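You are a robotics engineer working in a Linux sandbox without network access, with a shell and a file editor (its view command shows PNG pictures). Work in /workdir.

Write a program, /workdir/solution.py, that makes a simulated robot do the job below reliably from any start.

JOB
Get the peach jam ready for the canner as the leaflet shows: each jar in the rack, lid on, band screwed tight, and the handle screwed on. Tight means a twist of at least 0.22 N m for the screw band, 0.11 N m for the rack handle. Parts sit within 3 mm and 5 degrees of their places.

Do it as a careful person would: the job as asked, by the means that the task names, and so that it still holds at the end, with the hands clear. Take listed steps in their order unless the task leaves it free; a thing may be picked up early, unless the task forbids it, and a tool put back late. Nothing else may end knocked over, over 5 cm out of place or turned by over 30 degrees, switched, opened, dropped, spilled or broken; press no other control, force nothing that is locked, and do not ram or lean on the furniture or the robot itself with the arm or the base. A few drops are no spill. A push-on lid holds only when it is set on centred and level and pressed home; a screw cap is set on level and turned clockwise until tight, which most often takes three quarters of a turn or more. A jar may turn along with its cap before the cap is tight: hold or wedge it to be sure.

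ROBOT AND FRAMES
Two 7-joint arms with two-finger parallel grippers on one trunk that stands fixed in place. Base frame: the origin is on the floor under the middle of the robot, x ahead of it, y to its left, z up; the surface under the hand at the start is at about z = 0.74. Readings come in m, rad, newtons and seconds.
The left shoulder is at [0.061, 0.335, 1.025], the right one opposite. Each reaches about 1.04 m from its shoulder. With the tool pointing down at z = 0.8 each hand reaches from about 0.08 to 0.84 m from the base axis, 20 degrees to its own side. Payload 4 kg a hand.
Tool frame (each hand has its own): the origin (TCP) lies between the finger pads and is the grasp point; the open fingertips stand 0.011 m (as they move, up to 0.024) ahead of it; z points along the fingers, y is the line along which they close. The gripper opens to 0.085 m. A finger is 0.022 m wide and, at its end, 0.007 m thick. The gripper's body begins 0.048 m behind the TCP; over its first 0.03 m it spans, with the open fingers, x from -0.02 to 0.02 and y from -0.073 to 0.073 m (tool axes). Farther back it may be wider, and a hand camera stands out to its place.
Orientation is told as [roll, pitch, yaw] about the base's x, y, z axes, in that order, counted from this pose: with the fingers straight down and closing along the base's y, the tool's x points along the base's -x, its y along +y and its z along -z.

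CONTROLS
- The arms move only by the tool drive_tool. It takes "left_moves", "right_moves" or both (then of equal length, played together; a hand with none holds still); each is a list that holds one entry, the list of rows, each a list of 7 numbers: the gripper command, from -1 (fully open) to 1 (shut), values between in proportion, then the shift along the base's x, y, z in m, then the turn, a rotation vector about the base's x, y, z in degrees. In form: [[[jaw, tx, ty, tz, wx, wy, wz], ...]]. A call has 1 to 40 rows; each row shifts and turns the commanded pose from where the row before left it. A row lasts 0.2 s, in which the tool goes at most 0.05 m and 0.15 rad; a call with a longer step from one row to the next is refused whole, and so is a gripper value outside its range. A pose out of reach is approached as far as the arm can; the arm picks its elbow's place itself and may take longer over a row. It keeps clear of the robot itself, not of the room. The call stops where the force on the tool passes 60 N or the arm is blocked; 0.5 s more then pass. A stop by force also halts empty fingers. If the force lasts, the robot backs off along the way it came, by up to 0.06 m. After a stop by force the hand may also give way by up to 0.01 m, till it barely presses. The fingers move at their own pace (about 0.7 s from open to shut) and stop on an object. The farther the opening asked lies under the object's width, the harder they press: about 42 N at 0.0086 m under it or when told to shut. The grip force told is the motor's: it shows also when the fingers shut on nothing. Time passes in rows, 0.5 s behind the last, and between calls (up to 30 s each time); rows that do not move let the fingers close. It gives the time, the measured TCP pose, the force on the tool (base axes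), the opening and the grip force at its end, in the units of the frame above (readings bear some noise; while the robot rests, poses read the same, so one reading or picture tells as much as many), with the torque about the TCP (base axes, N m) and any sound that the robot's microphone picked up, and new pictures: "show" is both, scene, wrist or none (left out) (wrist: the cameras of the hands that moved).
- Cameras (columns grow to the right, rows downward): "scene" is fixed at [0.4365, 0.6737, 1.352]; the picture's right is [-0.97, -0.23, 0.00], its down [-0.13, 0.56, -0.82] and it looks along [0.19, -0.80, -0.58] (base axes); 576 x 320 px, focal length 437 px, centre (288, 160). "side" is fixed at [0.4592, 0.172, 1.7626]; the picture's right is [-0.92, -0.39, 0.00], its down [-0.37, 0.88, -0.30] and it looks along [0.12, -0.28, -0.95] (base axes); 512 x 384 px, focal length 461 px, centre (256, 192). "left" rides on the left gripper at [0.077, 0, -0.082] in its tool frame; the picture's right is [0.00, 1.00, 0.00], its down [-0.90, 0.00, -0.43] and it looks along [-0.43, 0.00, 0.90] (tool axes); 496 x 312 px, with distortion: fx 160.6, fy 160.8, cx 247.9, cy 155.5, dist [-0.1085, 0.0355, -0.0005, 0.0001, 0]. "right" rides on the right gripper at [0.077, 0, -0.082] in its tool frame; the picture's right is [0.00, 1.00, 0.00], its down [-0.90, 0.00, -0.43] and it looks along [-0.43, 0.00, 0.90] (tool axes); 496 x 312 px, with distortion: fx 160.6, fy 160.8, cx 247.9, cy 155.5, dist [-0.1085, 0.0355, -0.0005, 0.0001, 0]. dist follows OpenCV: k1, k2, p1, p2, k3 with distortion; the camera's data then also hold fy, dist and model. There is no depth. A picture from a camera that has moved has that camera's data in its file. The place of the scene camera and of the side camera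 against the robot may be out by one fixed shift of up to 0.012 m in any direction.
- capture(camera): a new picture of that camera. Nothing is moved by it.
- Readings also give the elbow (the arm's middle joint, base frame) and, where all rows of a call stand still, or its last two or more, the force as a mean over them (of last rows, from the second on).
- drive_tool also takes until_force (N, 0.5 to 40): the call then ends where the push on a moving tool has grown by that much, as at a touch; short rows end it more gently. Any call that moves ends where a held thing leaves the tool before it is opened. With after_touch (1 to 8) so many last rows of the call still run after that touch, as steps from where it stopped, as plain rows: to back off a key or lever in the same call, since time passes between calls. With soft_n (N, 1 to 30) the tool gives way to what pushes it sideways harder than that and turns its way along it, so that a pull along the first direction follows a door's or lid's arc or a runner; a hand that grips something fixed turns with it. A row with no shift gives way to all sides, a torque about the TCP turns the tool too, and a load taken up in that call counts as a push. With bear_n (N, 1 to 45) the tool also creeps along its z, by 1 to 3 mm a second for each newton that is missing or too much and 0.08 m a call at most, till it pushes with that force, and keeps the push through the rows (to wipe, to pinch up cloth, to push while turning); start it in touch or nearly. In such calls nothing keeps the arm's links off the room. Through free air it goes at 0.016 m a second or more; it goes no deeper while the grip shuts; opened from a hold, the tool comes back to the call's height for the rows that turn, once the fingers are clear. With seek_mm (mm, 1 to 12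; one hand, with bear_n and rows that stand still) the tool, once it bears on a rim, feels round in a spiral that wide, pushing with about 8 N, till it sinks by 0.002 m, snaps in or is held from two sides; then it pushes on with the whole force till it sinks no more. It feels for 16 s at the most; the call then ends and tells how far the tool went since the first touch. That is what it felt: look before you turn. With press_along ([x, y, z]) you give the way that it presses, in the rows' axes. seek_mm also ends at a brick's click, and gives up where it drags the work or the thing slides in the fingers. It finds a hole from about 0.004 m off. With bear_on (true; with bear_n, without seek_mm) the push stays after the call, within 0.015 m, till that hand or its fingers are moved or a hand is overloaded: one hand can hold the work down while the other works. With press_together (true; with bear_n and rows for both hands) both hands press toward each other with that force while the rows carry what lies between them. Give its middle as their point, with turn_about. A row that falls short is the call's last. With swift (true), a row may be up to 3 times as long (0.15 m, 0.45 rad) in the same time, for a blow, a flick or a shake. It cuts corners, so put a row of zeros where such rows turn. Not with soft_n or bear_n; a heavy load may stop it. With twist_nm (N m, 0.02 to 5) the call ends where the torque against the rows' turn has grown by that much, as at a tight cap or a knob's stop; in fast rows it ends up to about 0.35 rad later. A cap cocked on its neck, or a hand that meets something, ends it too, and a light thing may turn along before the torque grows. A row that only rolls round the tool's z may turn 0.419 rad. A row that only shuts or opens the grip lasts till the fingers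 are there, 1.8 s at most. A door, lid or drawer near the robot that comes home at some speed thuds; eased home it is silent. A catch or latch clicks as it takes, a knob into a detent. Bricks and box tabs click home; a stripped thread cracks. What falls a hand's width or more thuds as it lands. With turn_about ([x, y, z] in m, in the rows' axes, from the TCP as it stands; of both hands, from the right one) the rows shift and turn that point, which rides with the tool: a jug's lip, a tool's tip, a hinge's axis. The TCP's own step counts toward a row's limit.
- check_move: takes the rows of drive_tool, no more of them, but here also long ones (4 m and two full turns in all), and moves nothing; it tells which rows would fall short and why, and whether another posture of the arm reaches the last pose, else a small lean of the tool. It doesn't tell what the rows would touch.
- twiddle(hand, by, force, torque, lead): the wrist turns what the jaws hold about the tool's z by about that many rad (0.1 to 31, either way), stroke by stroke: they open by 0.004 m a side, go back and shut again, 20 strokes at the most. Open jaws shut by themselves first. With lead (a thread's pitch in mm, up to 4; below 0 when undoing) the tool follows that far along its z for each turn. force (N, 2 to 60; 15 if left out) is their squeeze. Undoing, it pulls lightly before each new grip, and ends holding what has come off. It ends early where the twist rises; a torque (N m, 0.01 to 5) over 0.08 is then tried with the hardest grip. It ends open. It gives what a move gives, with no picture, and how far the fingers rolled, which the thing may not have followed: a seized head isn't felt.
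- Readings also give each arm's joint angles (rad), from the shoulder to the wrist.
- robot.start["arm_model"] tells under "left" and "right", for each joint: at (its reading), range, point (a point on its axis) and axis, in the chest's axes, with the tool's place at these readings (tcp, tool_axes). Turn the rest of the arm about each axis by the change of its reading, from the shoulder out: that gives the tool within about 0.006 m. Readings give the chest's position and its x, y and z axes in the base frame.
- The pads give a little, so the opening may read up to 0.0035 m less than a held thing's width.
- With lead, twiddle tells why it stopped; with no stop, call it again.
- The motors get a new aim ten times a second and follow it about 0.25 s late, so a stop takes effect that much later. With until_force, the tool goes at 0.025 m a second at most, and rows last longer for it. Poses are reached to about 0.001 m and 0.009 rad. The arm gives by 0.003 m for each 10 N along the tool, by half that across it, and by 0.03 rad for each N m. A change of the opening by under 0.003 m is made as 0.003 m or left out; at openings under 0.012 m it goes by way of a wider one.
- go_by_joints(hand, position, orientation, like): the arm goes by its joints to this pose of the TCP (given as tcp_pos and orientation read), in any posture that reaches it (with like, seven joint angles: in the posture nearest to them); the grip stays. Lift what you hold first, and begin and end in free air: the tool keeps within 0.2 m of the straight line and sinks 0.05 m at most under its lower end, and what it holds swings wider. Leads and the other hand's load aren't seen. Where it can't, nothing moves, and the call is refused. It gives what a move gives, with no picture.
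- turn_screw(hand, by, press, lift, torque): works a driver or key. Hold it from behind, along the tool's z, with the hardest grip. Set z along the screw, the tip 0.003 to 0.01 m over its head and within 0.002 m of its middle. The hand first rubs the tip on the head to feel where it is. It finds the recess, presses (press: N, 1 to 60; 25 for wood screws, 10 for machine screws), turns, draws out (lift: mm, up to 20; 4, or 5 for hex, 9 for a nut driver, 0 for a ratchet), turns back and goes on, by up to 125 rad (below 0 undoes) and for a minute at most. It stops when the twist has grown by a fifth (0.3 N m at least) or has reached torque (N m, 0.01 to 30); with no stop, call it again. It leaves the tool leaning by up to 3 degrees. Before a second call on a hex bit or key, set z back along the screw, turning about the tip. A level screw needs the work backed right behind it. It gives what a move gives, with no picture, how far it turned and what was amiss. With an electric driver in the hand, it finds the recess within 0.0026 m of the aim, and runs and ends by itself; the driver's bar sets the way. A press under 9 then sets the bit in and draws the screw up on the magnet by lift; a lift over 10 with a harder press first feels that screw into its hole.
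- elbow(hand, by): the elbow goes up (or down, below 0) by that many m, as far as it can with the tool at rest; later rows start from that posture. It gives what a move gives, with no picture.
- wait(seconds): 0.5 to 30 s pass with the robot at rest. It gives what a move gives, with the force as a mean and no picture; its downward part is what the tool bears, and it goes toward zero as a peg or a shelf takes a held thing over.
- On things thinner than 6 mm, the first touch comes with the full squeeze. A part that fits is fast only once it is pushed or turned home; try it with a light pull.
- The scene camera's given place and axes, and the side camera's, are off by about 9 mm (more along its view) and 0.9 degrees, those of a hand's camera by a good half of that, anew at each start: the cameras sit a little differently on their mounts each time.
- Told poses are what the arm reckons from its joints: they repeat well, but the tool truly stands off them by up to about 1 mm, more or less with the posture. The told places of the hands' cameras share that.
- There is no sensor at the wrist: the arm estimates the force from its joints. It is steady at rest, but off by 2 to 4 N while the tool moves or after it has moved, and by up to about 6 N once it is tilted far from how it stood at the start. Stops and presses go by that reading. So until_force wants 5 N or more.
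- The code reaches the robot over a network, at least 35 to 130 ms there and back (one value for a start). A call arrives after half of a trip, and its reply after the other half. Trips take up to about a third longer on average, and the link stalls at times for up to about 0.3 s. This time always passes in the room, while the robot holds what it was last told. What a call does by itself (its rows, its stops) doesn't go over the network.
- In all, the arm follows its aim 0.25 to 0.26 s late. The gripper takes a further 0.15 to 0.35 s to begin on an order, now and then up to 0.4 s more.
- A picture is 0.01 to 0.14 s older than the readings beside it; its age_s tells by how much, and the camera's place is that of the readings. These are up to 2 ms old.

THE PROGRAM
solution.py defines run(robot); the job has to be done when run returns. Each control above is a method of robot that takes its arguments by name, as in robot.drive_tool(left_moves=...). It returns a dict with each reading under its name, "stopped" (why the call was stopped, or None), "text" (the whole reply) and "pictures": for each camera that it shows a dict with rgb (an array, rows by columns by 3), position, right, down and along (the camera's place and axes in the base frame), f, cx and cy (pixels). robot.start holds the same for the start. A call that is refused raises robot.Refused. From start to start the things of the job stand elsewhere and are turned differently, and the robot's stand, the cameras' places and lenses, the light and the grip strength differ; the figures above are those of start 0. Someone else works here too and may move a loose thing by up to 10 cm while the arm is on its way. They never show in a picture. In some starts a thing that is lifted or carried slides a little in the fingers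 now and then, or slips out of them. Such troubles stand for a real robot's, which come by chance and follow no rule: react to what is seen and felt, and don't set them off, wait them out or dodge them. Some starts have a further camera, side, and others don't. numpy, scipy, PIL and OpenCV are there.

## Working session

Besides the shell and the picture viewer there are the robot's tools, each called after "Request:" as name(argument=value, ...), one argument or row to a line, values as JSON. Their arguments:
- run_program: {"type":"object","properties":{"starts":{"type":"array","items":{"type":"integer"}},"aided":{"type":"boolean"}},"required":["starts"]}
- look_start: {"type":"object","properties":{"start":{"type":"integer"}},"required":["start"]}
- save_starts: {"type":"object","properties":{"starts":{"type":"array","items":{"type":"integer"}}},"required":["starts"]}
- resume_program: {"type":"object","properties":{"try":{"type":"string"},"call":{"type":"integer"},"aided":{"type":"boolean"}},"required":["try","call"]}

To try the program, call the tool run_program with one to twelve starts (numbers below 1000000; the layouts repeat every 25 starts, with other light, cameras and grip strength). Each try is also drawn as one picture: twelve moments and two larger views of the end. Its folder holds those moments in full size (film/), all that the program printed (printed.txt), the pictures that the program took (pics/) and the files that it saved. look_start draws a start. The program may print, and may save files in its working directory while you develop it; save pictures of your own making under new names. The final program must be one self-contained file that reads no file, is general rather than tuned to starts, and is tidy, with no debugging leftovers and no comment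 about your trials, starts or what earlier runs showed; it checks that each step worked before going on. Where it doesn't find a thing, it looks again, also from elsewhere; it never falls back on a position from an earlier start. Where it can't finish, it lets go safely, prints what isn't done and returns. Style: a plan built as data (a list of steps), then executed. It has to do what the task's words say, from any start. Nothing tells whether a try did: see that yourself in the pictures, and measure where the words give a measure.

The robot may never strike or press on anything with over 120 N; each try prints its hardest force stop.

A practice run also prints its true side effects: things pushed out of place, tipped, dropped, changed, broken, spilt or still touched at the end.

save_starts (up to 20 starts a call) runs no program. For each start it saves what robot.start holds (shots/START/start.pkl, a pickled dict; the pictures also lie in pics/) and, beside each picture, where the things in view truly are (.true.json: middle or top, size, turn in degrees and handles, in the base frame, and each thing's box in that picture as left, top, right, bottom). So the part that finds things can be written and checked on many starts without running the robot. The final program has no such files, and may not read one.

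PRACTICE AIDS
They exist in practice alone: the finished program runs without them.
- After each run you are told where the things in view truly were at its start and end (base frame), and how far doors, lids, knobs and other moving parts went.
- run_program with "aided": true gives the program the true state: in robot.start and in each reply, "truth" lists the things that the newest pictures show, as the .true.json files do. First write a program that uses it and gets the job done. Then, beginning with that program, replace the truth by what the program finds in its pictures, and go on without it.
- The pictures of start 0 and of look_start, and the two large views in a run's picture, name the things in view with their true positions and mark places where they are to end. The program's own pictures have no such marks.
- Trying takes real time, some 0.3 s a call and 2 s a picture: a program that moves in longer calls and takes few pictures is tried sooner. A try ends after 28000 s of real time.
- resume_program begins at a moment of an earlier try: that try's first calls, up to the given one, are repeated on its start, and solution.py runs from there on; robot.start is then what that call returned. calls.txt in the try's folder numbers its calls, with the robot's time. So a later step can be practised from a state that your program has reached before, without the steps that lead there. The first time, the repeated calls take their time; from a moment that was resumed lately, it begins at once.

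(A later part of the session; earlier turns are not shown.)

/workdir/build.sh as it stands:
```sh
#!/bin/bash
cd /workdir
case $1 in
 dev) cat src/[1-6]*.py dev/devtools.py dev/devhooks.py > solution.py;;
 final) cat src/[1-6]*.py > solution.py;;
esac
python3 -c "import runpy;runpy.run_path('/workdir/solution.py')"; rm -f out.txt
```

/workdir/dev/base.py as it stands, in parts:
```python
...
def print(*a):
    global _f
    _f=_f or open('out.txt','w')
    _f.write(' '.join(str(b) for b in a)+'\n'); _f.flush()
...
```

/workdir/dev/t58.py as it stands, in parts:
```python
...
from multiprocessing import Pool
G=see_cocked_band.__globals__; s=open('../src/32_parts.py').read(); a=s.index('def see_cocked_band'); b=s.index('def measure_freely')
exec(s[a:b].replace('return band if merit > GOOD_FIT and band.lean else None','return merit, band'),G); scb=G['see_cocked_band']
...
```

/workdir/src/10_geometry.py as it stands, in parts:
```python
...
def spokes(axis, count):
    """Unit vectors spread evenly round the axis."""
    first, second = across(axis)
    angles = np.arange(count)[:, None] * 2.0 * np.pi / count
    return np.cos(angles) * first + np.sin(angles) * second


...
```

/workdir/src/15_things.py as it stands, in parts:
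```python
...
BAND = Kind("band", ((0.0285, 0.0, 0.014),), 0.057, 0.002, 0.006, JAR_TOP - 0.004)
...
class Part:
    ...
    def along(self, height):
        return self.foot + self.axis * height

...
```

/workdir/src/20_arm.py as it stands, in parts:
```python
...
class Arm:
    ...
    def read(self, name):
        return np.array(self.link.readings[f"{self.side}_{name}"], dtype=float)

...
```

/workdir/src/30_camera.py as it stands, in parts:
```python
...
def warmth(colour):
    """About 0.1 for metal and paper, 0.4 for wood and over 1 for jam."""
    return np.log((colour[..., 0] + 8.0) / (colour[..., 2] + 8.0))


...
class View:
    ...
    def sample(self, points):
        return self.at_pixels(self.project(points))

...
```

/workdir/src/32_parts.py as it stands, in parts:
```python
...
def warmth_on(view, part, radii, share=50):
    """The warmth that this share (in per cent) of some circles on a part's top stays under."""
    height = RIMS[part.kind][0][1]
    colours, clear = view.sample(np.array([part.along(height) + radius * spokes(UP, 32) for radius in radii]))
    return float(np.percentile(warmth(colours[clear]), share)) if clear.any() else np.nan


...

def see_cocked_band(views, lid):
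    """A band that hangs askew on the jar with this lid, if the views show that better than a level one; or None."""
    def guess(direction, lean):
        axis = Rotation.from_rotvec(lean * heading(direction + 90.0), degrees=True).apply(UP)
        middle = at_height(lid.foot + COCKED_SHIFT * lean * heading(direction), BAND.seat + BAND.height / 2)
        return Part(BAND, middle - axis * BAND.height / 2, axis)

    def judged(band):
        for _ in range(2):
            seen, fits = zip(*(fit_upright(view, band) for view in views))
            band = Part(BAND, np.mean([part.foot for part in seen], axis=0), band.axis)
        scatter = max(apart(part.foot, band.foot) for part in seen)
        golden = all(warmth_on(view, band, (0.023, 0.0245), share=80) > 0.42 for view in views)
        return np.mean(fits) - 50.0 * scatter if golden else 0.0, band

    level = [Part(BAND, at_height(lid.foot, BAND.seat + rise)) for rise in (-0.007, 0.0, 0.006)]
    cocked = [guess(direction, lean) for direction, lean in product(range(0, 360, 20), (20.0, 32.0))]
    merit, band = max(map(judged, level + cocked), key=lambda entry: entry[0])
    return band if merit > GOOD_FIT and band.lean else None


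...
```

```bash
cd /workdir && cat src/52_bands.py src/60_run.py; grep -n "def warmth" -A8 src/30_camera.py; grep -n "def sample" -A16 src/30_camera.py
```

```text
# ---------------------------------------------------------------------------
# Screwing the bands on
# ---------------------------------------------------------------------------

BAND_TRAVEL = 0.007
RUN_DOWN_TURN = 660.0
BAND_TWISTS = (0.4, 0.4, 0.36, 0.33, 0.3, 0.3)    # N m to be felt, stroke by stroke
LOOSE_TWIST = 0.12
HOLD_HEIGHT = RACK_FLOOR + 0.0415
ARM_GIVE = 1.72    # degrees for each N m


def band_grasp(band, yaw, tilt):
    return grasp_of(band, yaw, tilt).raised(corner_drop(tilt))


def lowered(band, depth):
    """The band after it has gone so far down its thread."""
    return Part(BAND, at_height(band.foot, BAND.seat - depth))


class Banding(Stacking):

    def plan_strokes(self, slot):
        """The arm, tilt and first and last yaw of a long stroke that turns this band."""
        stack = self.scene.stacks[slot]
        band, solids = lowered(stack[-1], BAND_TRAVEL), self.scene.solids(but=stack)
        options = []
        for arm, tilt in product(self.arms_at_hand(), TILTS[:4]):
            run = []
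            for yaw in sorted(arm.yaws, reverse=True):
                pose = band_grasp(band, yaw, tilt)
                free = arm.reaches(pose.raised(0.03)) and clearance(pose, BAND.opening, solids) > 0.004
                run = [*run, yaw][-23:] if free else []
                if len(run) > 3:
                    merit = len(run) + tilt / 6.0 - abs(abs(np.mean(run)) - 170.0) / 100.0
                    options.append((merit, arm, tilt, run[0], run[-1]))
        if not options:
            raise Trouble("no hand can turn the band")
        return max(options, key=lambda option: option[0])[1:]

    def see_band(self, arm, band, pose):
        """Measure where a band sits on its jar, and whether it has gone down its thread."""
        view = self.look_from(arm, pose.raised(0.03))
        fits = [fit_upright(view, measure(view, guess, within=0.008) or guess)
                for guess in (lowered(band, 0.0), lowered(band, BAND_TRAVEL))]
        seen, fit = max(fits, key=lambda entry: entry[1] - 20.0 * apart(entry[0].foot, band.foot))
        if not is_there(view, seen, fit):
            raise Trouble("the band is not to be seen on its jar")
        band.foot = seen.foot

    def reach_band(self, arm, band, yaw, tilt, look_yaw):
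        """Measure a band on its jar and bring the open fingers round it."""
        self.use(arm).opening = BAND.opening
        self.see_band(arm, band, band_grasp(band, look_yaw, tilt))
        pose = band_grasp(band, yaw, tilt)
        self.travel(arm, pose.raised(0.025))
        self.reach_round(arm, band, pose.raised(0.02), pose)

    def run_down(self, slot):
        """Turn the band down its thread, pressing on it so that the jar stays still."""
        self.fill(slot, BAND)
        band = self.scene.stacks[slot][-1]
        arm, tilt, first, last = self.plan_strokes(slot)
        self.reach_band(arm, band, first, tilt, (first + last) / 2)
        strokes = int(np.ceil(RUN_DOWN_TURN / (first - last)))
        turns = np.linspace(0.0, -RUN_DOWN_TURN / strokes, int(RUN_DOWN_TURN / strokes / ROW_TURN) + 2).tolist()
        for stroke in range(1, strokes + 1):
            sweep = [band_grasp(band, first + turn, tilt) for turn in turns]
            if stroke > 1:
                arm.go(*reversed(sweep))
                arm.go_exactly(sweep[0])
            self.close_on(arm, BAND)
            stopped = arm.drive(sweep[:1] * 4 + sweep, **PRESS_DOWN)
            arm.grip(BAND.opening)
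            if stopped:
                raise Trouble(f"turning the band was stopped: {stopped}")
            depth = min(1.2 * stroke / strokes, 1.0) * BAND_TRAVEL
            band.foot = lowered(band, max(depth, BAND.seat - band.foot[2])).foot
        arm.go(arm.pose.raised(0.03))
        self.see_band(arm, band, band_grasp(band, first + turns[-1], tilt))
        if band.foot[2] > BAND.seat - BAND_TRAVEL / 2:
            self.reseat(slot)
            raise Trouble("the band has not gone down its thread")
        self.slot_in_work = None

    def reseat(self, slot):
        """Lift a band that seems to have missed its thread, and set it on anew.

        It is lifted so little that the jar stays in its ring, should it come along.
        """
        _, lid, band = self.scene.stacks[slot]
        arm, tilt, first, last = self.plan_strokes(slot)
        yaw = (first + last) / 2
        self.reach_band(arm, band, yaw, tilt, yaw)
        self.take_hold(arm, band, BAND.width)
        depth = BAND.seat - band.foot[2]
        band.foot = at_height((band if depth > BAND_TRAVEL / 2 else lid).foot, BAND.seat)
        self.seat_load(arm, band.foot, yaw, 0.016 - depth)
        arm.release()
        arm.go(arm.pose.raised(0.03))

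    def plan_tightening(self, slot):
        """An arm and its pose to hold the jar from the side, and the other arm's pose to turn the band."""
        stack = self.scene.stacks[slot]
        band = stack[-1]
        solids = self.scene.solids(but=stack) + self.scene.floors()
        holds = []
        for holder, side, tilt in product((self.left, self.right), range(42, 139, 6), (44.0, 48.0, 52.0, 56.0)):
            place = at_height(band.foot, HOLD_HEIGHT) + 0.001 * heading(side * holder.sign)
            corner = [-FINGER_HALF_WIDTH, 0.0, tips_ahead(JAR.width)]
            hold = Pose.putting(corner, place, (side + 180.0) * holder.sign, tilt)
            if holder.reaches(hold, hold.backed(0.05)):
                holds.append((clearance(hold, 0.066, solids, 0.008), holder, hold))
        most, best = 0.001, None
        for hold_room, holder, hold in sorted(holds, key=lambda entry: -entry[0]):
            if hold_room <= most:
                break
            turner, around = self.other(holder), solids + hand_solids(hold, JAR.width)
            for aside, tilt in product((0.0, -10.0, 10.0, -20.0, 20.0), (30.0, 36.0, 24.0, 42.0)):
                yaw = turner.winding_for(hold.yaw + 180.0 + aside)
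                ends = [band_grasp(band, yaw + end, tilt) for end in (8.0, -8.0)]
                if turner.reaches(*ends, ends[0].backed(0.05)):
                    room = min(clearance(end, 0.066, around, hold_room) for end in ends)
                    if room > most:
                        most, best = room, (holder, hold, ends[0])
        if best is None:
            raise Trouble("the two hands have no room round the jar")
        return best

    def confirm_band(self, band):
        """Measure a band anew, in case the rack has been moved."""
        arm = self.arms_for(band.foot)[0]
        for view in self.views_over(arm, band.top, 0.17):
            seen = measure(view, band, within=0.008)
            if seen:
                band.foot = seen.foot
                return self.rest(arm)
        raise Trouble("the band is not where it was")

    def tighten(self, slot):
        """One hand holds the jar and feels the twist, while the other one turns the band."""
        if len(self.scene.stacks[slot]) < len(LAYERS):
            self.run_down(slot)
        jar, _, band = self.scene.stacks[slot]
        self.confirm_band(band)
        holder, hold, grasp = self.plan_tightening(slot)
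        turner = self.other(holder)
        holder.opening = turner.opening = 0.066
        self.travel(self.use(holder), hold.backed(0.05))
        self.reach_round(holder, jar, hold.backed(0.035), hold)
        self.close_on(holder, JAR, firmly=True)
        self.travel(turner, grasp.backed(0.05))
        self.reach_round(turner, band, grasp.backed(0.022), grasp)
        for needed in BAND_TWISTS:
            felt = self.twist(turner, holder, band.foot, needed)
            turner.grip(0.066)
            if not LOOSE_TWIST < felt < needed:
                break
            turner.go_exactly(grasp)
        turner.go(turner.pose.backed(0.05))
        holder.grip(0.066)
        holder.go(holder.pose.backed(0.05))
        self.rest(turner)
        self.rest(holder)
        if felt <= LOOSE_TWIST:
            self.reseat(slot)
            self.run_down(slot)
        if felt < needed:
            raise Trouble("the band is not tight yet")

    def twist(self, turner, holder, centre, needed):
        """One short stroke, step by step up to the needed twist. Tells the most that was felt twice running."""
        def strain():
            return (holder.twist_about(centre) + holder.pose.yaw / ARM_GIVE) / 2

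        turner.drive([turner.pose] * 4)
        slack, felt, pose = strain(), [0.0], turner.pose
        self.close_on(turner, BAND, firmly=True)
        while len(felt) <= 8 and min(felt[-2:]) < needed:
            before, pose = pose, pose.turned(-2.0, centre)
            turner.drive([before, pose, pose, pose])
            felt.append(slack - strain())
        return max(map(min, felt, felt[1:]))


# ---------------------------------------------------------------------------
# The plan
# ---------------------------------------------------------------------------

VARIATIONS = (0.0, 0.0, 60.0, -60.0, 110.0, -110.0, 30.0, -30.0)    # one for each attempt at a step
SLOTS = (0, 3, 1, 2)
SLOT_NAMES = ("far left", "near left", "near right", "far right")


@dataclass
class Step:
    text: str
    action: object
    arguments: tuple = ()


def make_plan(job):
    arms = (job.left, job.right)
    plan = [Step(f"take the {arm.side} hand aside", job.unfold, (arm,)) for arm in arms]
    plan += [Step("find the rack", job.find_rack)]
    plan += [Step(f"check the {arm.side} hand's camera", job.calibrate, (arm,)) for arm in arms]
    plan += [Step("find the parts", job.survey), Step("draw the rack within reach", job.draw_rack)]
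    plan += [Step(f"set the {SLOT_NAMES[slot]} jar in the rack", job.place_jar, (slot,)) for slot in SLOTS]
    plan += [Step(f"set the {SLOT_NAMES[slot]} lid on its jar", job.fill, (slot, LID)) for slot in SLOTS]
    for slot in SLOTS:
        plan += [Step(f"set the {SLOT_NAMES[slot]} band on its jar", job.fill, (slot, BAND)),
                 Step(f"screw the {SLOT_NAMES[slot]} band down", job.run_down, (slot,))]
    plan += [Step("lay the handle ready", job.ready_handle)]
    plan += [Step(f"tighten the {SLOT_NAMES[slot]} band", job.tighten, (slot,)) for slot in (3, 2, 1, 0)]
    return plan + [Step("screw the handle on", job.screw_handle)]


def carry_out(job, step):
    """Do a step; where it goes wrong, look the table over anew and try again. Tells whether it is done."""
    for attempt, variation in enumerate(VARIATIONS):
        job.variation = variation
        try:
            if attempt:
                job.recover()
            step.action(*step.arguments)
            return True
        except (Trouble, ValueError) as trouble:
            print(f"Trouble in '{step.text}': {trouble}.")
    return False


def run(robot):
    job = Job(robot)
    plan = make_plan(job)
    while plan and carry_out(job, plan[0]):
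        plan.pop(0)
    try:
        job.finish()
    except Trouble as trouble:
        print(f"The hands are not back at the sides: {trouble}.")
    print("Not done: " + "; ".join(step.text for step in plan) + "." if plan else "The jars are ready for the canner.")
17:def warmth(colour):
18-    """About 0.1 for metal and paper, 0.4 for wood and over 1 for jam."""
19-    return np.log((colour[..., 0] + 8.0) / (colour[..., 2] + 8.0))
20-
21-
22-@lru_cache(maxsize=4)
23-def pixel_rays(lens, rows, columns):
24-    """The ray of each pixel, in the camera's frame."""
25-    fx, fy, cx, cy, *distortion = lens
94:    def sample(self, points):
95-        return self.at_pixels(self.project(points))
96-
97-    def edges_near(self, points, tangents, span):
98-        """For each point of a curve: the edge within span pixels of it, its normal, and how plain it is."""
99-        pixels = self.project(points)
100-        normals = unit(self.project(points + 1e-4 * tangents) - pixels) @ [[0.0, 1.0], [-1.0, 0.0]]
101-        offsets = np.arange(-span - 1.0, span + 1.05, 0.1)
102-        colours, clear = self.at_pixels(pixels[:, None] + normals[:, None] * offsets[:, None])
103-        colours = cv2.GaussianBlur(colours, (0, 0), sigmaX=2.0, sigmaY=0.6)
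104-        change = colours[:, 15:] - colours[:, :-15]
105-        slope = np.linalg.norm(contrast(change, colours.mean(axis=1, keepdims=True)), axis=2)
106-        offsets = offsets[:-15] + 0.75
107-        crests = np.zeros_like(slope)
108-        crests[:, 1:-1] = slope[:, 1:-1] * (slope[:, 1:-1] >= np.maximum(slope[:, :-2], slope[:, 2:]))
109-        best = (np.sqrt(crests) * np.exp(-0.5 * (offsets / span) ** 2)).argmax(axis=1)
110-        strength = crests[np.arange(len(best)), best] ** 2
```

```bash
cd /workdir && python3 - <<'EOF'
p='src/32_parts.py'
s=open(p).read()
s=s.replace('''def see_cocked_band(views, lid):
''','''def gold_share(view, band):
    """The share of a band's ring that shows golden; jam is redder, and a lid is paler."""
    ring = np.array([band.along(BAND.height) + radius * spokes(band.axis, 32) for radius in (0.023, 0.0245)])
    colours, clear = view.sample(ring)
    golden = (warmth(colours) > 0.42) & (colours[..., 1] > 0.66 * colours[..., 0])
    return (golden & clear).sum() / max(clear.sum(), 1)


def see_cocked_band(views, lid):
''')
s=s.replace('''        golden = all(warmth_on(view, band, (0.023, 0.0245), share=80) > 0.42 for view in views)
''','''        golden = all(gold_share(view, band) > 0.45 for view in views)
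''')
open(p,'w').write(s)
EOF
grep -n "^BAND\|^LID\|^JAR" src/15_things.py; ./build.sh dev; cd dev; timeout 560 python3 t58.py
```

```text
17:JAR_TOP = RACK_FLOOR + 0.062
39:JAR = Kind("jar", ((0.028, 0.0, 0.062),), 0.056, 0.03, 0.02, RACK_FLOOR)
40:LID = Kind("lid", ((0.0255, 0.0, 0.004),), 0.051, -0.002, 0.004, JAR_TOP - 0.002)
41:BAND = Kind("band", ((0.0285, 0.0, 0.014),), 0.057, 0.002, 0.006, JAR_TOP - 0.004)
207 (np.float64(0.5), 20, [1.0, 1.0, 1.0])
5 (0.0, 0, [0.0, 0.0, 0.0])
23 (np.float64(0.61), 32, [0.98, 0.69, 0.66])
51 (np.float64(0.64), 32, [0.8, 1.0, 1.0])
64 (np.float64(0.63), 32, [0.8, 1.0, 1.0])
94 (np.float64(0.58), 20, [0.91, 1.0, 0.67])
[(np.float64(0.39), 20, [0.47]), (np.float64(0.35), 20, [0.47]), (np.float64(0.34), 20, [0.45]), (np.float64(0.33), 32, [0.45]), (np.float64(0.33), 20, [0.47]), (np.float64(0.32), 32, [0.45]), (np.float64(0.2), 32, [0.47])]
```

```bash
cd /workdir && ./build.sh final && awk 'length>120{print FILENAME": "FNR": "length}' solution.py; python3 -m pyflakes solution.py 2>&1 | head; python3 - <<'EOF'
import ast,re,collections
s=open('/workdir/solution.py').read()
t=ast.parse(s)
names=[]
for n in ast.walk(t):
    if isinstance(n,(ast.FunctionDef,ast.ClassDef)): names.append(n.name)
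for n in t.body:
    if isinstance(n,ast.Assign):
        for x in n.targets:
            for y in ast.walk(x):
                if isinstance(y,ast.Name): names.append(y.id)
    if isinstance(n,(ast.Import,ast.ImportFrom)):
        for a in n.names: names.append(a.asname or a.name)
for n in set(names):
    if len(re.findall(r'\b'+re.escape(n)+r'\b',s))<2: print('unused',n)
EOF
grep -n "open(\|pickle\|truth\|debug\|TODO" solution.py | head; wc solution.py; rm -rf src_bak45; cp -r src src_bak45; md5sum solution.py
```

```text
python3.13: No module named pyflakes
  2408  12777 112818 solution.py
cb13cddf939bd9581d84702ab2dd1980  solution.py
```

```bash
cd /workdir && cat src/10_geometry.py src/15_things.py
```

```text
"""Get four jars of jam ready for the canner: jars into the rack, lids on, bands tight, handle on.

Lengths are in metres and angles in degrees, in the robot's base frame.
"""
from dataclasses import dataclass, field
from functools import lru_cache
from itertools import chain, product

import cv2
import numpy as np
from scipy.optimize import least_squares
from scipy.spatial.transform import Rotation

UP = np.array([0.0, 0.0, 1.0])


class Trouble(Exception):
    """A step did not work out as it should."""


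# ---------------------------------------------------------------------------
# Geometry
# ---------------------------------------------------------------------------

def unit(vector):
    return vector / np.linalg.norm(vector, axis=-1, keepdims=True)


def heading(angle):
    """The level unit vector that points at this angle from the base's x."""
    return np.array([np.cos(np.radians(angle)), np.sin(np.radians(angle)), 0.0])


def bearing(vector):
    return float(np.degrees(np.arctan2(vector[1], vector[0])))


def wrapped(angle, period=360.0):
    return (angle + period / 2) % period - period / 2


def apart(a, b):
    """The distance of two points as seen from above."""
    return float(np.hypot(a[0] - b[0], a[1] - b[1]))


def at_height(point, z):
    return np.array([point[0], point[1], z])


def angle_between(a, b):
    return float(np.degrees(np.arccos(np.clip(unit(a) @ unit(b), -1.0, 1.0))))


def across(axis):
    """Two unit vectors square to the axis and to each other."""
    first = unit(np.cross(axis, np.eye(3)[np.argmin(np.abs(axis))]))
    return first, np.cross(axis, first)


def spokes(axis, count):
    """Unit vectors spread evenly round the axis."""
    first, second = across(axis)
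    angles = np.arange(count)[:, None] * 2.0 * np.pi / count
    return np.cos(angles) * first + np.sin(angles) * second


def spin(angle):
    """The turn about the vertical, as a matrix."""
    return Rotation.from_euler("z", angle, degrees=True).as_matrix()


FINGERS_DOWN = np.diag([-1.0, 1.0, -1.0])


@lru_cache(maxsize=20000)
def tool_axes(yaw, tilt=0.0, roll=0.0):
    """The tool's axes: leaning toward its camera by tilt, sideways by roll, then turned by yaw."""
    return Rotation.from_euler("ZXY", [yaw, roll, -tilt], degrees=True).as_matrix() @ FINGERS_DOWN


@dataclass
class Pose:
    """A pose of the tool. The yaw is not wrapped, so it also tells how far the wrist is wound."""
    point: np.ndarray
    yaw: float
    tilt: float = 0.0
    roll: float = 0.0

    @classmethod
    def putting(cls, local, place, yaw, tilt=0.0, roll=0.0):
        """The pose that brings a point, given in the tool's frame, to a place."""
        return cls(place - tool_axes(yaw, tilt, roll) @ np.asarray(local), yaw, tilt, roll)

    @classmethod
    def from_axes(cls, point, axes, near_yaw):
        """The pose with these axes whose yaw lies nearest to near_yaw."""
        yaw, roll, pitch = Rotation.from_matrix(axes @ FINGERS_DOWN).as_euler("ZXY", degrees=True).tolist()
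        return cls(point, float(near_yaw + wrapped(yaw - near_yaw)), -pitch, roll)

    @property
    def angles(self):
        return np.array([self.yaw, self.tilt, self.roll])

    @property
    def axes(self):
        return tool_axes(self.yaw, self.tilt, self.roll)

    def to_base(self, local):
        return self.point + np.asarray(local) @ self.axes.T

    def shifted(self, shift):
        return Pose(self.point + shift, self.yaw, self.tilt, self.roll)

    def raised(self, height):
        return self.shifted(UP * height)

    def raised_to(self, z):
        return self.raised(max(z - self.point[2], 0.0))

    def backed(self, distance):
        return self.shifted(-distance * self.axes[:, 2])

    def tipped(self, angle):
        return Pose(self.point, self.yaw, self.tilt + angle, self.roll)

    def turned(self, angle, centre):
        """This pose after a turn about the vertical through centre."""
        return Pose(centre + spin(angle) @ (self.point - centre), self.yaw + angle, self.tilt, self.roll)


@dataclass
class Box:
    centre: np.ndarray
    half: np.ndarray
    axes: np.ndarray

    @property
    def extent(self):
        return float(np.linalg.norm(self.half))

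    def gap(self, points):
        """The signed distance of the nearest of the points."""
        over = np.abs((points - self.centre) @ self.axes) - self.half
        return float((np.linalg.norm(np.maximum(over, 0.0), axis=1) + np.minimum(over.max(axis=1), 0.0)).min())


@dataclass
class Cylinder:
    centre: np.ndarray
    radius: float
    half: float
    axis: np.ndarray

    @classmethod
    def standing(cls, place, radius, foot, top):
        return cls(at_height(place, (foot + top) / 2), radius, (top - foot) / 2, UP)

    @property
    def extent(self):
        return float(np.hypot(self.radius, self.half))

    def gap(self, points):
        """The signed distance of the nearest of the points."""
        offset = points - self.centre
        along = offset @ self.axis
        out = np.sqrt(np.maximum((offset ** 2).sum(axis=1) - along ** 2, 0.0)) - self.radius
        up = np.abs(along) - self.half
        return float((np.hypot(np.maximum(out, 0.0), np.maximum(up, 0.0))
                      + np.minimum(np.maximum(out, up), 0.0)).min())


# ---------------------------------------------------------------------------
# The hand's shape
# ---------------------------------------------------------------------------

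MAX_OPENING = 0.085
FINGER_HALF_WIDTH = 0.011
FINGER_ROOM = 0.014    # how much wider than a part the fingers open round it
WRIST_BEHIND = 0.31
CAMERA_PLACE = np.array([0.077, 0.0, -0.0815])
CAMERA_AXES = np.array([[0.0, 1.0, 0.0], [-0.9027, 0.0, -0.4303], [-0.4303, 0.0, 0.9027]]).T


def tips_ahead(opening):
    """How far the fingertips stand ahead of the TCP at this opening."""
    return float(np.interp(opening, [0.006, 0.03, 0.05, 0.06, 0.072, 0.085],
                           [0.0241, 0.0234, 0.0209, 0.0188, 0.0155, 0.0106]))


def gripper_spans(opening):
    """The fingers and the palm as boxes in the tool's frame, each as its (x, y, z) ranges."""
    h, tip = opening / 2, tips_ahead(opening)
    finger = [((-0.011, 0.011), (h, h + 0.008), (tip - 0.038, tip)),
              ((-0.014, 0.014), (h, h + 0.018), (tip - 0.052, tip - 0.034)),
              ((-0.014, 0.014), (h + 0.012, h + 0.032), (tip - 0.068, tip - 0.043)),
              ((-0.014, 0.014), (0.03, max(h + 0.032, 0.068)), (-0.09, tip - 0.068))]
    mirrored = [(x, (-y[1], -y[0]), z) for x, y, z in finger]
    return np.array(finger + mirrored + [((-0.02, 0.02), (-0.04, 0.04), (-0.09, -0.046))])


def hand_spans(opening):
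    """The gripper's boxes, and those of its knuckles, its plug and the camera."""
    h, tip = opening / 2, tips_ahead(opening)
    return np.vstack([gripper_spans(opening),
                      [((-0.0195, 0.0195), (h * 0.6, h + 0.014), (tip - 0.06, tip - 0.039)),
                       ((-0.0195, 0.0195), (-h - 0.014, -h * 0.6), (tip - 0.06, tip - 0.039)),
                       ((-0.058, -0.03), (-0.02, 0.02), (-0.112, -0.072)),
                       ((0.03, 0.08), (-0.008, 0.008), (-0.125, -0.09)),
                       ((0.068, 0.1), (-0.014, 0.014), (-0.112, -0.072)),
                       ((0.03, 0.08), (-0.046, 0.046), (-0.165, -0.122))]])


WRIST = Cylinder(np.array([0.0, 0.0, -0.22]), 0.042, 0.135, UP)


@lru_cache(maxsize=64)
def hand_points(opening):
    """Points on the hand's surface, in the tool's frame."""
    clouds = []
    for span in hand_spans(opening):
        pitch = 0.006 if span[2, 1] > 0 else 0.012
        ticks = [np.linspace(lo, hi, int(np.ceil((hi - lo) / pitch)) + 1) for lo, hi in span]
        grid = np.stack(np.meshgrid(*ticks), axis=-1).reshape(-1, 3)
        clouds.append(grid[((grid == span[:, 0]) | (grid == span[:, 1])).any(axis=1)])
    clouds.append([WRIST.centre + WRIST.radius * heading(a) + UP * z
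                   for a in range(0, 360, 30) for z in np.linspace(-WRIST.half, WRIST.half, 12)])
    return np.vstack(clouds)


def hand_solids(pose, opening):
    boxes = [Box(pose.to_base(span.mean(axis=1)), np.ptp(span, axis=1) / 2, pose.axes)
             for span in hand_spans(opening)]
    return boxes + [Cylinder(pose.to_base(WRIST.centre), WRIST.radius, WRIST.half, pose.axes[:, 2])]


def room_around(points, solids, enough):
    """The room between the points and the solids, counted up to enough."""
    room = enough
    for solid in solids:
        near = points[((points - solid.centre) ** 2).sum(axis=1) < (solid.extent + max(room, 0.0)) ** 2]
        if len(near):
            room = min(room, solid.gap(near))
    return room


def clearance(pose, opening, solids, enough=0.01):
    """The room between the hand at this pose and the solids."""
    return room_around(pose.to_base(hand_points(round(opening, 3))), solids, enough)


# ---------------------------------------------------------------------------
# The things on the table
# ---------------------------------------------------------------------------

TABLE = 0.74
TRAY_FLOOR = TABLE + 0.004
TRAY_RIM = TABLE + 0.01
BOARD_FLOOR = TABLE + 0.008
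BOARD_RIM = TABLE + 0.013
PEG_TOP = TABLE + 0.021
RACK_FLOOR = TABLE + 0.009
RING_TOP = TABLE + 0.033
BOSS_TOP = TABLE + 0.021
STUD_TOP = TABLE + 0.033
JAR_TOP = RACK_FLOOR + 0.062


@dataclass(frozen=True)
class Kind:
    """A kind of part: a stack of cylinders, each as (radius, from, to) along the axis from its foot."""
    name: str
    profile: tuple
    width: float          # where the fingers take it
    grip_height: float    # of the fingertips over its foot
    squeeze: float        # how far under its width the jaws are sent
    seat: float           # the height of its foot when it has been set in its place

    @property
    def height(self):
        return self.profile[-1][2]

    @property
    def opening(self):
        return self.width + FINGER_ROOM


JAR = Kind("jar", ((0.028, 0.0, 0.062),), 0.056, 0.03, 0.02, RACK_FLOOR)
LID = Kind("lid", ((0.0255, 0.0, 0.004),), 0.051, -0.002, 0.004, JAR_TOP - 0.002)
BAND = Kind("band", ((0.0285, 0.0, 0.014),), 0.057, 0.002, 0.006, JAR_TOP - 0.004)
STUD = Kind("stud", ((0.003, 0.0, STUD_TOP - BOSS_TOP),), 0.006, 0.0025, 0.006, BOSS_TOP)
HANDLE = Kind("handle", ((0.01, 0.0, 0.003), (0.0065, 0.003, 0.017), (0.003, 0.017, 0.096), (0.016, 0.096, 0.114)),
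              0.006, 0.066, 0.01, BOSS_TOP + 0.003)


@dataclass(eq=False)
class Part:
    kind: Kind
    foot: np.ndarray
    axis: np.ndarray = field(default_factory=UP.copy)

    def along(self, height):
        return self.foot + self.axis * height

    @property
    def top(self):
        return self.along(self.kind.height)

    @property
    def lean(self):
        return angle_between(self.axis, UP)

    def solids(self):
        return [Cylinder(self.along((low + high) / 2), radius, (high - low) / 2, self.axis)
                for radius, low, high in self.kind.profile]

    def points(self):
        """Points on the part's surface."""
        return np.vstack([self.along(height) + radius * spokes(self.axis, 16)
                          for radius, low, high in self.kind.profile
                          for height in np.linspace(low, high, 2 + int((high - low) / 0.012))])

    def in_tool(self, pose):
        return Part(self.kind, (self.foot - pose.point) @ pose.axes, self.axis @ pose.axes)

    def in_base(self, pose):
        return Part(self.kind, pose.to_base(self.foot), pose.axes @ self.axis)

    def upright_at(self, place, yaw):
        """For a part given in the tool's frame: the tool's pose that stands it on a place."""
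        tilt = np.degrees(np.arctan2(-self.axis[0], -self.axis[2]))
        return Pose.putting(self.foot, place, yaw, float(tilt), float(np.degrees(np.arcsin(self.axis[1]))))


@dataclass
class Rack:
    centre: np.ndarray
    yaw: float

    RADIUS = 0.096
    HOLE_RADIUS = 0.0036
    HOLE_CIRCLES = ((0.024, 8), (0.044, 12), (0.064, 20), (0.083, 24))

    def ring(self, slot):
        return self.centre + 0.0594 * heading(self.yaw + 45.0 + 90.0 * slot)

    def holes(self):
        return np.array([self.centre + radius * heading(self.yaw + 360.0 * k / count)
                         for radius, count in self.HOLE_CIRCLES for k in range(count)])

    def rings(self):
        return [Cylinder.standing(self.ring(slot), 0.0325, TABLE, RING_TOP) for slot in range(4)]

    def disc(self):
        return Cylinder.standing(self.centre, self.RADIUS, TABLE, RACK_FLOOR)


@dataclass
class Board:
    centre: np.ndarray
    yaw: float

    HALF = 0.125
    PITCH = 0.078

    def cell(self, ahead, left):
        return self.centre + spin(self.yaw) @ [ahead * self.PITCH, left * self.PITCH, 0.0]

    def pegs(self):
        """Where the lids rest."""
        return [self.cell(ahead, left) for ahead, left in product((-1, 0), (0, 1))]

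    def covers(self, point):
        return bool(np.abs((point - self.centre) @ spin(self.yaw))[:2].max() < self.HALF)

    def floor(self):
        return Box(at_height(self.centre, TABLE), np.array([self.HALF, self.HALF, BOARD_FLOOR - TABLE]), spin(self.yaw))

    def solids(self):
        """The rim, the corner posts, the lids' pegs and the handle's pin."""
        sides = [self.yaw + 90.0 * k for k in range(4)]
        rim = [Box(at_height(self.centre + 0.1225 * heading(side), TABLE),
                   np.array([0.0025, self.HALF, BOARD_RIM - TABLE]), spin(side)) for side in sides]
        posts = [Cylinder.standing(self.centre + 0.1715 * heading(side + 45.0), 0.0045, TABLE, TABLE + 0.026)
                 for side in sides]
        pegs = [Cylinder.standing(peg, 0.013, TABLE, PEG_TOP) for peg in self.pegs()]
        return rim + posts + pegs + [Cylinder.standing(self.cell(1, -1), 0.002, TABLE, PEG_TOP)]


LEAFLET_HALF = 0.21


def leaflet_solid(middle, facing):
    """The leaflet, leaning back from the middle of its lower edge."""
    axes = spin(facing) @ Rotation.from_euler("y", 32.0, degrees=True).as_matrix()
    half = np.array([0.03, LEAFLET_HALF + 0.005, 0.165])
    return Box(middle + axes @ (half * [1.0, 0.0, 1.0]), half, axes)


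class Scene:
    """What is known of the table."""

    def __init__(self):
        self.rack = None
        self.board = None
        self.leaflet = None
        self.loose = []
        self.strays = []
        self.stacks = [[] for _ in range(4)]
        self.mounted = []
        self.stands = []    # where the jars stood on their tray

    def parts(self, kind):
        return [part for part in self.loose if part.kind is kind]

    def toppled(self):
        return [jar for jar in self.parts(JAR) if jar.lean > 10.0]

    def placed(self):
        return [part for stack in self.stacks for part in stack] + self.mounted

    def missing(self, kind):
        """How many parts of this kind are neither in their places nor known to lie about."""
        return (1 if kind is HANDLE else 4) - sum(part.kind is kind for part in self.loose + self.placed())

    def loose_near(self, part):
        """The loose parts that take up some of the same room as this one."""
        return [other for other in self.loose if room_around(part.points(), other.solids(), 0.0) < -0.003
                or apart(part.foot, other.foot) < 0.02]

    def is_open_table(self, point, margin=0.015):
        """Whether a loose thing may lie at this point: on the table, and neither in the rack nor on the leaflet."""
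        if self.leaflet:
            ahead, aside, _ = (at_height(point, TABLE) - self.leaflet.centre) @ self.leaflet.axes
            if ahead > -self.leaflet.half[0] and abs(aside) < self.leaflet.half[1] + 0.05:
                return False
        return 0.3 < point[0] < 1.0 and abs(point[1]) < 0.62 and apart(point, self.rack.centre) > Rack.RADIUS + margin

    def floor_at(self, point):
        if self.rack and apart(point, self.rack.centre) < Rack.RADIUS:
            return RACK_FLOOR
        return BOARD_FLOOR if self.board and self.board.covers(point) else TABLE

    def rest_for(self, kind, point):
        """The height at which a loose part is likely to stand at this point."""
        if kind is LID and self.board and any(apart(point, peg) < 0.016 for peg in self.board.pegs()):
            return PEG_TOP
        return max(self.floor_at(point), TRAY_FLOOR if kind is JAR else TABLE)

    def is_unusual(self, part):
        """Whether this is a lid off the board's pegs, or a handle that stands off its pin."""
        if part.kind is HANDLE:
            return part.lean < 20.0 and not (self.board and apart(part.foot, self.board.cell(1, -1)) < 0.015)
        return part.kind is LID and part.foot[2] < PEG_TOP

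    def without_jars(self, views):
        """The views, with the jars that are known left out."""
        for view in views:
            view.hide([part for part in self.loose + self.placed() if part.kind is JAR])
        return views

    def floors(self):
        table = Box(np.array([0.7, 0.0, TABLE - 0.1]), np.array([0.5, 1.0, 0.1]), np.eye(3))
        return [table] + ([self.rack.disc()] if self.rack else []) + ([self.board.floor()] if self.board else [])

    def solids(self, but=()):
        parts = self.loose + self.strays + self.placed()
        solids = [solid for part in parts if part not in but for solid in part.solids()]
        solids += self.rack.rings() if self.rack else []
        solids += self.board.solids() if self.board else []
        return solids + ([self.leaflet] if self.leaflet else [])

    def move_rack(self, rack):
        """Take note of where the rack is now; what stands in it goes along."""
        for part in self.placed():
            offset = spin(rack.yaw - self.rack.yaw) @ (part.foot - self.rack.centre)
            part.foot = at_height(rack.centre + offset, part.foot[2])
        self.rack = rack
```

```bash
cd /workdir && cat src/20_arm.py src/40_bench.py
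```

```text
# ---------------------------------------------------------------------------
# The arms
# ---------------------------------------------------------------------------

ROWS_PER_CALL = 40
ROW_SHIFT = 0.04
ROW_TURN = 7.5
MIDDLE_YAW = 160.0
PRESS_DOWN = dict(bear_n=8.0, press_along=[0.0, 0.0, -1.0])
UPPER_ARM = 0.42
FOREARM = 0.314
ARM_LENGTH = 0.722


def between(start, goal, shift=ROW_SHIFT, turn=ROW_TURN):
    """Evenly spaced poses that lead from start to goal."""
    way, swing = goal.point - start.point, goal.angles - start.angles
    count = int(np.ceil(max(np.linalg.norm(way) / shift, np.linalg.norm(swing) / turn, 1.0)))
    return [Pose(start.point + way * k / count, *(start.angles + swing * k / count).tolist())
            for k in range(1, count + 1)]


def path_through(corners):
    return [pose for start, goal in zip(corners, corners[1:]) for pose in between(start, goal)]


class Link:
    """The robot's controls, with the newest of each reading."""

    def __init__(self, robot):
        self.robot = robot
        self.readings = dict(robot.start)

    def call(self, control, **arguments):
        try:
            reply = getattr(self.robot, control)(**arguments)
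        except self.robot.Refused as refusal:
            raise Trouble(f"{control} was refused: {refusal}") from refusal
        self.readings.update(reply)
        return reply


class Arm:
    def __init__(self, link, side):
        self.link, self.side = link, side
        self.sign = 1.0 if side == "left" else -1.0
        self.shoulder = np.array([0.061, 0.335 * self.sign, 1.025])
        self.home = Pose(np.array([0.47, 0.48 * self.sign, 0.96]), 170.0 * self.sign)
        self.yaws = [self.sign * yaw for yaw in range(-20, 331, 10)]
        self.winding = self.home.yaw
        self.opening = MAX_OPENING
        self.mount = np.zeros(6)
        self.cast = 0.0
        self.load = None
        self.load_width = 0.0
        self.taken_at = None

    def read(self, name):
        return np.array(self.link.readings[f"{self.side}_{name}"], dtype=float)

    @property
    def pose(self):
        axes = Rotation.from_euler("xyz", self.read("orientation")).as_matrix() @ FINGERS_DOWN
        return Pose.from_axes(self.read("tcp_pos"), axes, self.winding)

    @property
    def width(self):
        return float(self.read("width"))

    def holds(self, width):
        """Whether something of this width keeps the fingers apart."""
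        resisted = float(self.read("finger_force")) > 5.0 or self.width > self.opening + 0.002
        return resisted and abs(self.width - width) < 0.0035

    def check_load(self):
        if self.load and not self.holds(self.load_width):
            raise Trouble(f"the {self.load.kind.name} has slipped from the {self.side} hand")

    def points(self):
        """Points on the hand and on what it holds, in the tool's frame."""
        if self.load:
            return np.vstack([hand_points(self.load_width), self.load.points()])
        return hand_points(round(self.opening, 3))

    def twist_about(self, centre):
        """The torque on the tool about the vertical through centre."""
        return float(self.read("torque")[2] + np.cross(self.pose.point - centre, self.read("wrist_force"))[2])

    def winding_for(self, yaw):
        """The same yaw, wound so that it lies in the middle of the wrist's range."""
        return self.sign * MIDDLE_YAW + wrapped(yaw - self.sign * MIDDLE_YAW)

    def pose_with(self, point, x, z):
        """The pose with these axes, wound so that it lies in the middle of the wrist's range."""
        return Pose.from_axes(point, np.column_stack([x, np.cross(z, x), z]), self.sign * MIDDLE_YAW)

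    def overreach(self, pose):
        """How far the pose must be drawn level toward the shoulder (below 0: pushed away) to suit the arm."""
        wrist = pose.backed(WRIST_BEHIND).point - self.shoulder
        farthest = np.sqrt(max(ARM_LENGTH ** 2 - wrist[2] ** 2, 0.0))
        nearest = np.sqrt(max(UPPER_ARM ** 2 - (UPPER_ARM - wrist[2]) ** 2, 0.28 ** 2))
        out = np.hypot(wrist[0], wrist[1])
        return float(out - np.clip(out, nearest, farthest))

    def wrist_angle(self, pose):
        """About where the last joint stands at this pose, with the elbow up."""
        return 180.0 - self.sign * (pose.yaw - bearing(pose.backed(WRIST_BEHIND).point - self.shoulder))

    def wrist_bend(self, pose):
        """About the angle between the forearm and the tool at this pose, with the elbow up."""
        wrist = pose.backed(WRIST_BEHIND).point - self.shoulder
        span, out = np.linalg.norm(wrist), unit(wrist)
        along = (UPPER_ARM ** 2 - FOREARM ** 2 + span ** 2) / (2.0 * span)
        elbow = out * along + unit(UP - out * out[2]) * np.sqrt(max(UPPER_ARM ** 2 - along ** 2, 0.0))
        return angle_between(wrist - elbow, pose.axes[:, 2])

    def reaches(self, *poses):
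        return all(self.overreach(pose) == 0.0 and abs(self.wrist_angle(pose)) < 160.0
                   and self.wrist_bend(pose) < 105.0 for pose in poses)

    def within_reach(self, pose):
        return pose.shifted(-self.overreach(pose) * heading(bearing(pose.backed(WRIST_BEHIND).point - self.shoulder)))

    def call(self, control, about_yaw, **arguments):
        """Use a control that leaves the tool within half a turn of this yaw."""
        reply = self.link.call(control, **arguments)
        self.winding = about_yaw
        self.winding = self.pose.yaw
        return reply

    def drive(self, poses, **options):
        """Play the rows that lead from each of the poses to the next. Tells why they were stopped, if they were."""
        jaw = float(np.clip(1.0 - 2.0 * self.opening / MAX_OPENING, -1.0, 1.0))
        rows = [[jaw, *(b.point - a.point).tolist(),
                 *Rotation.from_matrix(b.axes @ a.axes.T).as_rotvec(degrees=True).tolist()]
                for a, b in zip(poses, poses[1:])]
        yaws = [pose.yaw for pose in poses]
        options[f"{self.side}_moves"] = [rows]
        return self.call("drive_tool", (min(yaws) + max(yaws)) / 2, **options)["stopped"]

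    def follow(self, poses, **options):
        """Lead the tool through the poses. Tells why it was stopped, if it was."""
        for first in range(0, len(poses), ROWS_PER_CALL):
            stopped = self.drive([self.pose, *poses[first:first + ROWS_PER_CALL]], **options)
            if stopped:
                return stopped
        return None

    def go(self, *goals):
        """Move through free air, by way of the goals."""
        stopped = self.follow(path_through([self.pose, *goals]))
        self.check_load()
        if stopped:
            raise Trouble(f"the {self.side} hand was stopped: {stopped}")

    def is_at(self, goal, shift, turn):
        pose = self.pose
        return np.linalg.norm(pose.point - goal.point) < shift and np.abs(pose.angles - goal.angles).max() < turn

    def go_exactly(self, goal):
        """Move through free air, and correct what is left between the tool and the goal."""
        for allowance in (1.0, 1.0, 1.0, 2.0, 3.0):
            if self.is_at(goal, 0.0005 * allowance, 0.4 * allowance):
                return
            self.go(goal)
        if not self.is_at(goal, 0.003, 2.0):
            raise Trouble(f"the {self.side} hand does not get to its pose")

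    def grip(self, opening):
        self.opening = opening
        self.drive([self.pose] * 2)

    def release(self):
        self.load = None
        self.grip(self.load_width + FINGER_ROOM)

    def feel(self, goal, beyond=0.0, force=6.0, pace=0.003):
        """Move slowly to the goal, or on beyond it, up to a touch. Tells how far short of it the tool ends."""
        way = unit(goal.point - self.pose.point)
        for _ in range(2):
            touched = self.follow(between(self.pose, goal.shifted(way * beyond), shift=pace), until_force=force)
            short = float((goal.point - self.pose.point) @ way)
            if not touched or short < 0.002:
                break
        return short

    def press(self, **options):
        """Bear down on what the tool touches."""
        self.drive([self.pose] * 7, **PRESS_DOWN, **options)


# ---------------------------------------------------------------------------
# Moving about and looking
# ---------------------------------------------------------------------------

TRAVEL_ROOM = 0.012
LOOK_HEIGHT = 0.065
STRAIGHT_DOWN = -25.5
HOME_JOINTS = [-0.35, 0.4, 0.0, 1.65, 0.0, 1.1, 0.5]
RACK_SPOTS = ((0.62, 0.08), (0.7, 0.16), (0.52, 0.04))
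SURVEY_SPOTS = ((0.52, 0.28), (0.72, 0.24), (0.62, 0.42), (0.48, 0.1), (0.8, 0.36), (0.66, 0.08), (0.48, 0.46))
CALIBRATION_VIEWS = ((180.0, -25.0, 0.17, 0.0), (125.0, -12.0, 0.2, 0.06), (150.0, -40.0, 0.22, -0.07),
                     (235.0, -15.0, 0.15, -0.03), (200.0, -35.0, 0.24, 0.1))


def looking_at(target, yaw, tilt, distance, aside=0.0):
    """The pose from which the hand's camera sees a target, so far to the right of its picture's middle."""
    return Pose.putting(CAMERA_PLACE + CAMERA_AXES @ [aside, -0.02, distance], target, yaw, tilt)


class Bench:
    """The two arms at the table, and what they know of it."""

    def __init__(self, robot):
        self.link = Link(robot)
        self.left, self.right = Arm(self.link, "left"), Arm(self.link, "right")
        self.scene = Scene()
        self.surveyed = False
        self.slot_in_work = None
        self.variation = 0.0    # how far the hand is turned from its usual way, so that a new attempt differs

    def other(self, arm):
        return self.right if arm is self.left else self.left

    def arms_for(self, place):
        """Both arms, the nearer one first."""
        return sorted((self.left, self.right), key=lambda arm: apart(arm.shoulder, place))

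    def arms_at_hand(self):
        """Both arms, first the one that is out over the table."""
        return sorted((self.left, self.right), key=lambda arm: -apart(arm.pose.point, arm.home.point))

    def route(self, arm, goal):
        """The corners of a way to the goal: up, across and down, as low as the things allow."""
        other = self.other(arm)
        solids = self.scene.solids() + self.scene.floors() + hand_solids(other.pose, other.width)
        start, points = arm.pose, arm.points()
        for height in np.arange(max(start.point[2], goal.point[2]), 1.2, 0.015):
            level = [start.raised_to(height), *between(start.raised_to(height), goal.raised_to(height))]
            level = [arm.within_reach(pose) for pose in level]
            if all(room_around(pose.to_base(points), solids, TRAVEL_ROOM) >= TRAVEL_ROOM for pose in level):
                return [*level, goal]
        raise Trouble(f"the {arm.side} hand has no free way")

    def travel(self, arm, goal):
        arm.go(*self.route(arm, goal))
        if not arm.is_at(goal, 0.004, 2.5):
            arm.go_exactly(goal)

    def rest(self, arm):
        """Take the hand off to its own side, and the arm back to its usual posture."""
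        if np.linalg.norm(arm.pose.point - arm.home.point) > 0.02:
            arm.go(*self.route(arm, arm.home))
        if np.abs(arm.read("joint angles") - HOME_JOINTS).max() > 0.9:
            self.unfold(arm)

    def unfold(self, arm):
        """Take the hand off to its own side, with the elbow up and the wrist unwound."""
        high = arm.home.raised(0.1)
        arm.go(arm.within_reach(arm.pose.raised_to(high.point[2])))
        arm.call("go_by_joints", high.yaw, hand=arm.side, position=high.point.tolist(),
                 orientation=[0.0, 0.0, float(np.radians(high.yaw))], like=HOME_JOINTS)
        arm.go(arm.home)

    def use(self, arm):
        self.rest(self.other(arm))
        return arm

    def look(self, arm):
        picture = self.link.call("capture", camera=arm.side)["pictures"][arm.side]
        return View(picture, arm.pose, arm.width, arm.mount, arm.cast)

    def look_from(self, arm, pose):
        """A picture from this pose, or from the nearest one over it that is free and in reach."""
        solids = self.scene.solids() + self.scene.floors()
        pose = arm.within_reach(pose)
        while room_around(pose.to_base(arm.points()), solids, TRAVEL_ROOM) < TRAVEL_ROOM:
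            pose = arm.within_reach(pose.raised(0.01))
        self.travel(arm, pose)
        return self.look(arm)

    def views_over(self, arm, target, distance):
        """Pictures from straight over a target, with the hand turned differently for each."""
        self.use(arm).opening = MAX_OPENING
        for yaw in (180.0, 135.0, 225.0):
            yield self.look_from(arm, looking_at(target, yaw * arm.sign, STRAIGHT_DOWN, distance))

    def overview(self, arm, spot):
        """A picture from high over a spot on the arm's own side."""
        arm.opening = MAX_OPENING
        place = np.array([spot[0], spot[1] * arm.sign, TABLE])
        tilt = float(np.interp(spot[0], [0.5, 0.72], [-8.0, STRAIGHT_DOWN]))
        return self.look_from(self.use(arm), looking_at(place, 180.0 * arm.sign + self.variation / 4.0, tilt, 0.32))

    def best_pose(self, arm, poses, opening, solids, near_yaw, least=0.003):
        """Of the poses that the arm reaches, the one with most room and least turning; or None."""
        best, best_score = None, -np.inf
        for pose in poses:
            if arm.reaches(pose, pose.raised(LOOK_HEIGHT)) and clearance(pose, opening, self.scene.floors()) > 0.0005:
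                room = min(clearance(pose.raised(up), opening, solids, 0.008) for up in (0.0, 0.02, 0.045))
                score = room * 1000.0 - abs(pose.yaw - near_yaw) / 50.0
                if room >= least and score > best_score:
                    best, best_score = pose, score
        return best

    def see_rack(self, view):
        rack = track_rack(view, self.scene.rack)
        if rack is None:
            raise Trouble("the rack is not where it was")
        self.scene.move_rack(rack)

    def find_rack(self):
        known = self.scene.rack
        for spot, arm in product(RACK_SPOTS, (self.left, self.right)):
            view = self.overview(arm, spot)
            rack = track_rack(view, known) if known else find_rack(view, view.middle(RACK_FLOOR), 0.25)
            if rack:
                return self.scene.move_rack(rack)
        raise Trouble("the rack is not to be seen")

    def calibrate(self, arm):
        """Learn how the hand's camera sits on its mount, from pictures of the rack's holes."""
        self.use(arm).opening = MAX_OPENING
        views = [self.look_from(arm, looking_at(self.scene.rack.centre, yaw * arm.sign, tilt, distance, aside))
                 for yaw, tilt, distance, aside in CALIBRATION_VIEWS]
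        arm.mount, rack = fit_mount(views, self.scene.rack)
        arm.cast += colour_cast(views, rack)
        self.scene.move_rack(rack)

    def find_board(self, views):
        """Find the board with the help of one more view, from straight above its likeliest place. Tells all views."""
        def likeliest(sightings):
            return max((entry for entry in sightings if self.scene.is_open_table(entry[0].centre, margin=0.08)),
                       key=lambda entry: entry[1], default=(None, 0.0))

        board, plainness = likeliest(map(see_board, views))
        if board:
            arm = self.arms_for(board.centre)[0]
            views = [*views, self.overview(arm, (board.centre[0] - 0.02, board.centre[1] * arm.sign))]
            board, plainness = likeliest([(board, plainness), see_board(views[-1])])
        if plainness > 0.74:
            self.scene.board = board
        return views

    def survey(self):
        """Look the table over from above, and from more places for as long as parts are missing."""
        scene, arms, self.surveyed = self.scene, self.arms_at_hand(), True
        views = [self.overview(arm, spot) for arm in arms for spot in SURVEY_SPOTS[:2]]
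        scene.leaflet = scene.leaflet or find_leaflet(views, scene.rack)
        views = self.find_board(views)
        sightings = [sighting for view in views for sighting in see_loose(view, scene, view.middle(TABLE), 0.32)]
        for spot in SURVEY_SPOTS[2:]:
            take_stock(sightings, scene, least=0.7)
            if not any(scene.missing(kind) for kind in (JAR, LID, BAND, HANDLE)):
                return
            for arm in self.arms_at_hand():
                views.append(self.overview(arm, spot))
                sightings += see_loose(views[-1], scene, views[-1].middle(TABLE), 0.32)
        take_stock(sightings + see_toppled_jars(views, scene), scene, least=0.58)

    def note_neighbours(self, view, part):
        """Bring the places of the parts round this one up to date, and take note of any that are new here."""
        scene = self.scene
        for seen, plainness in see_loose(view, scene, part.foot, 0.11):
            known = scene.loose_near(seen)
            if plainness > 0.72 and not known:
                scene.strays.append(seen)
            elif plainness > 0.72 and known != [part] and len(known) == 1 and known[0].kind is seen.kind:
                known[0].foot, known[0].axis = seen.foot, seen.axis
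```

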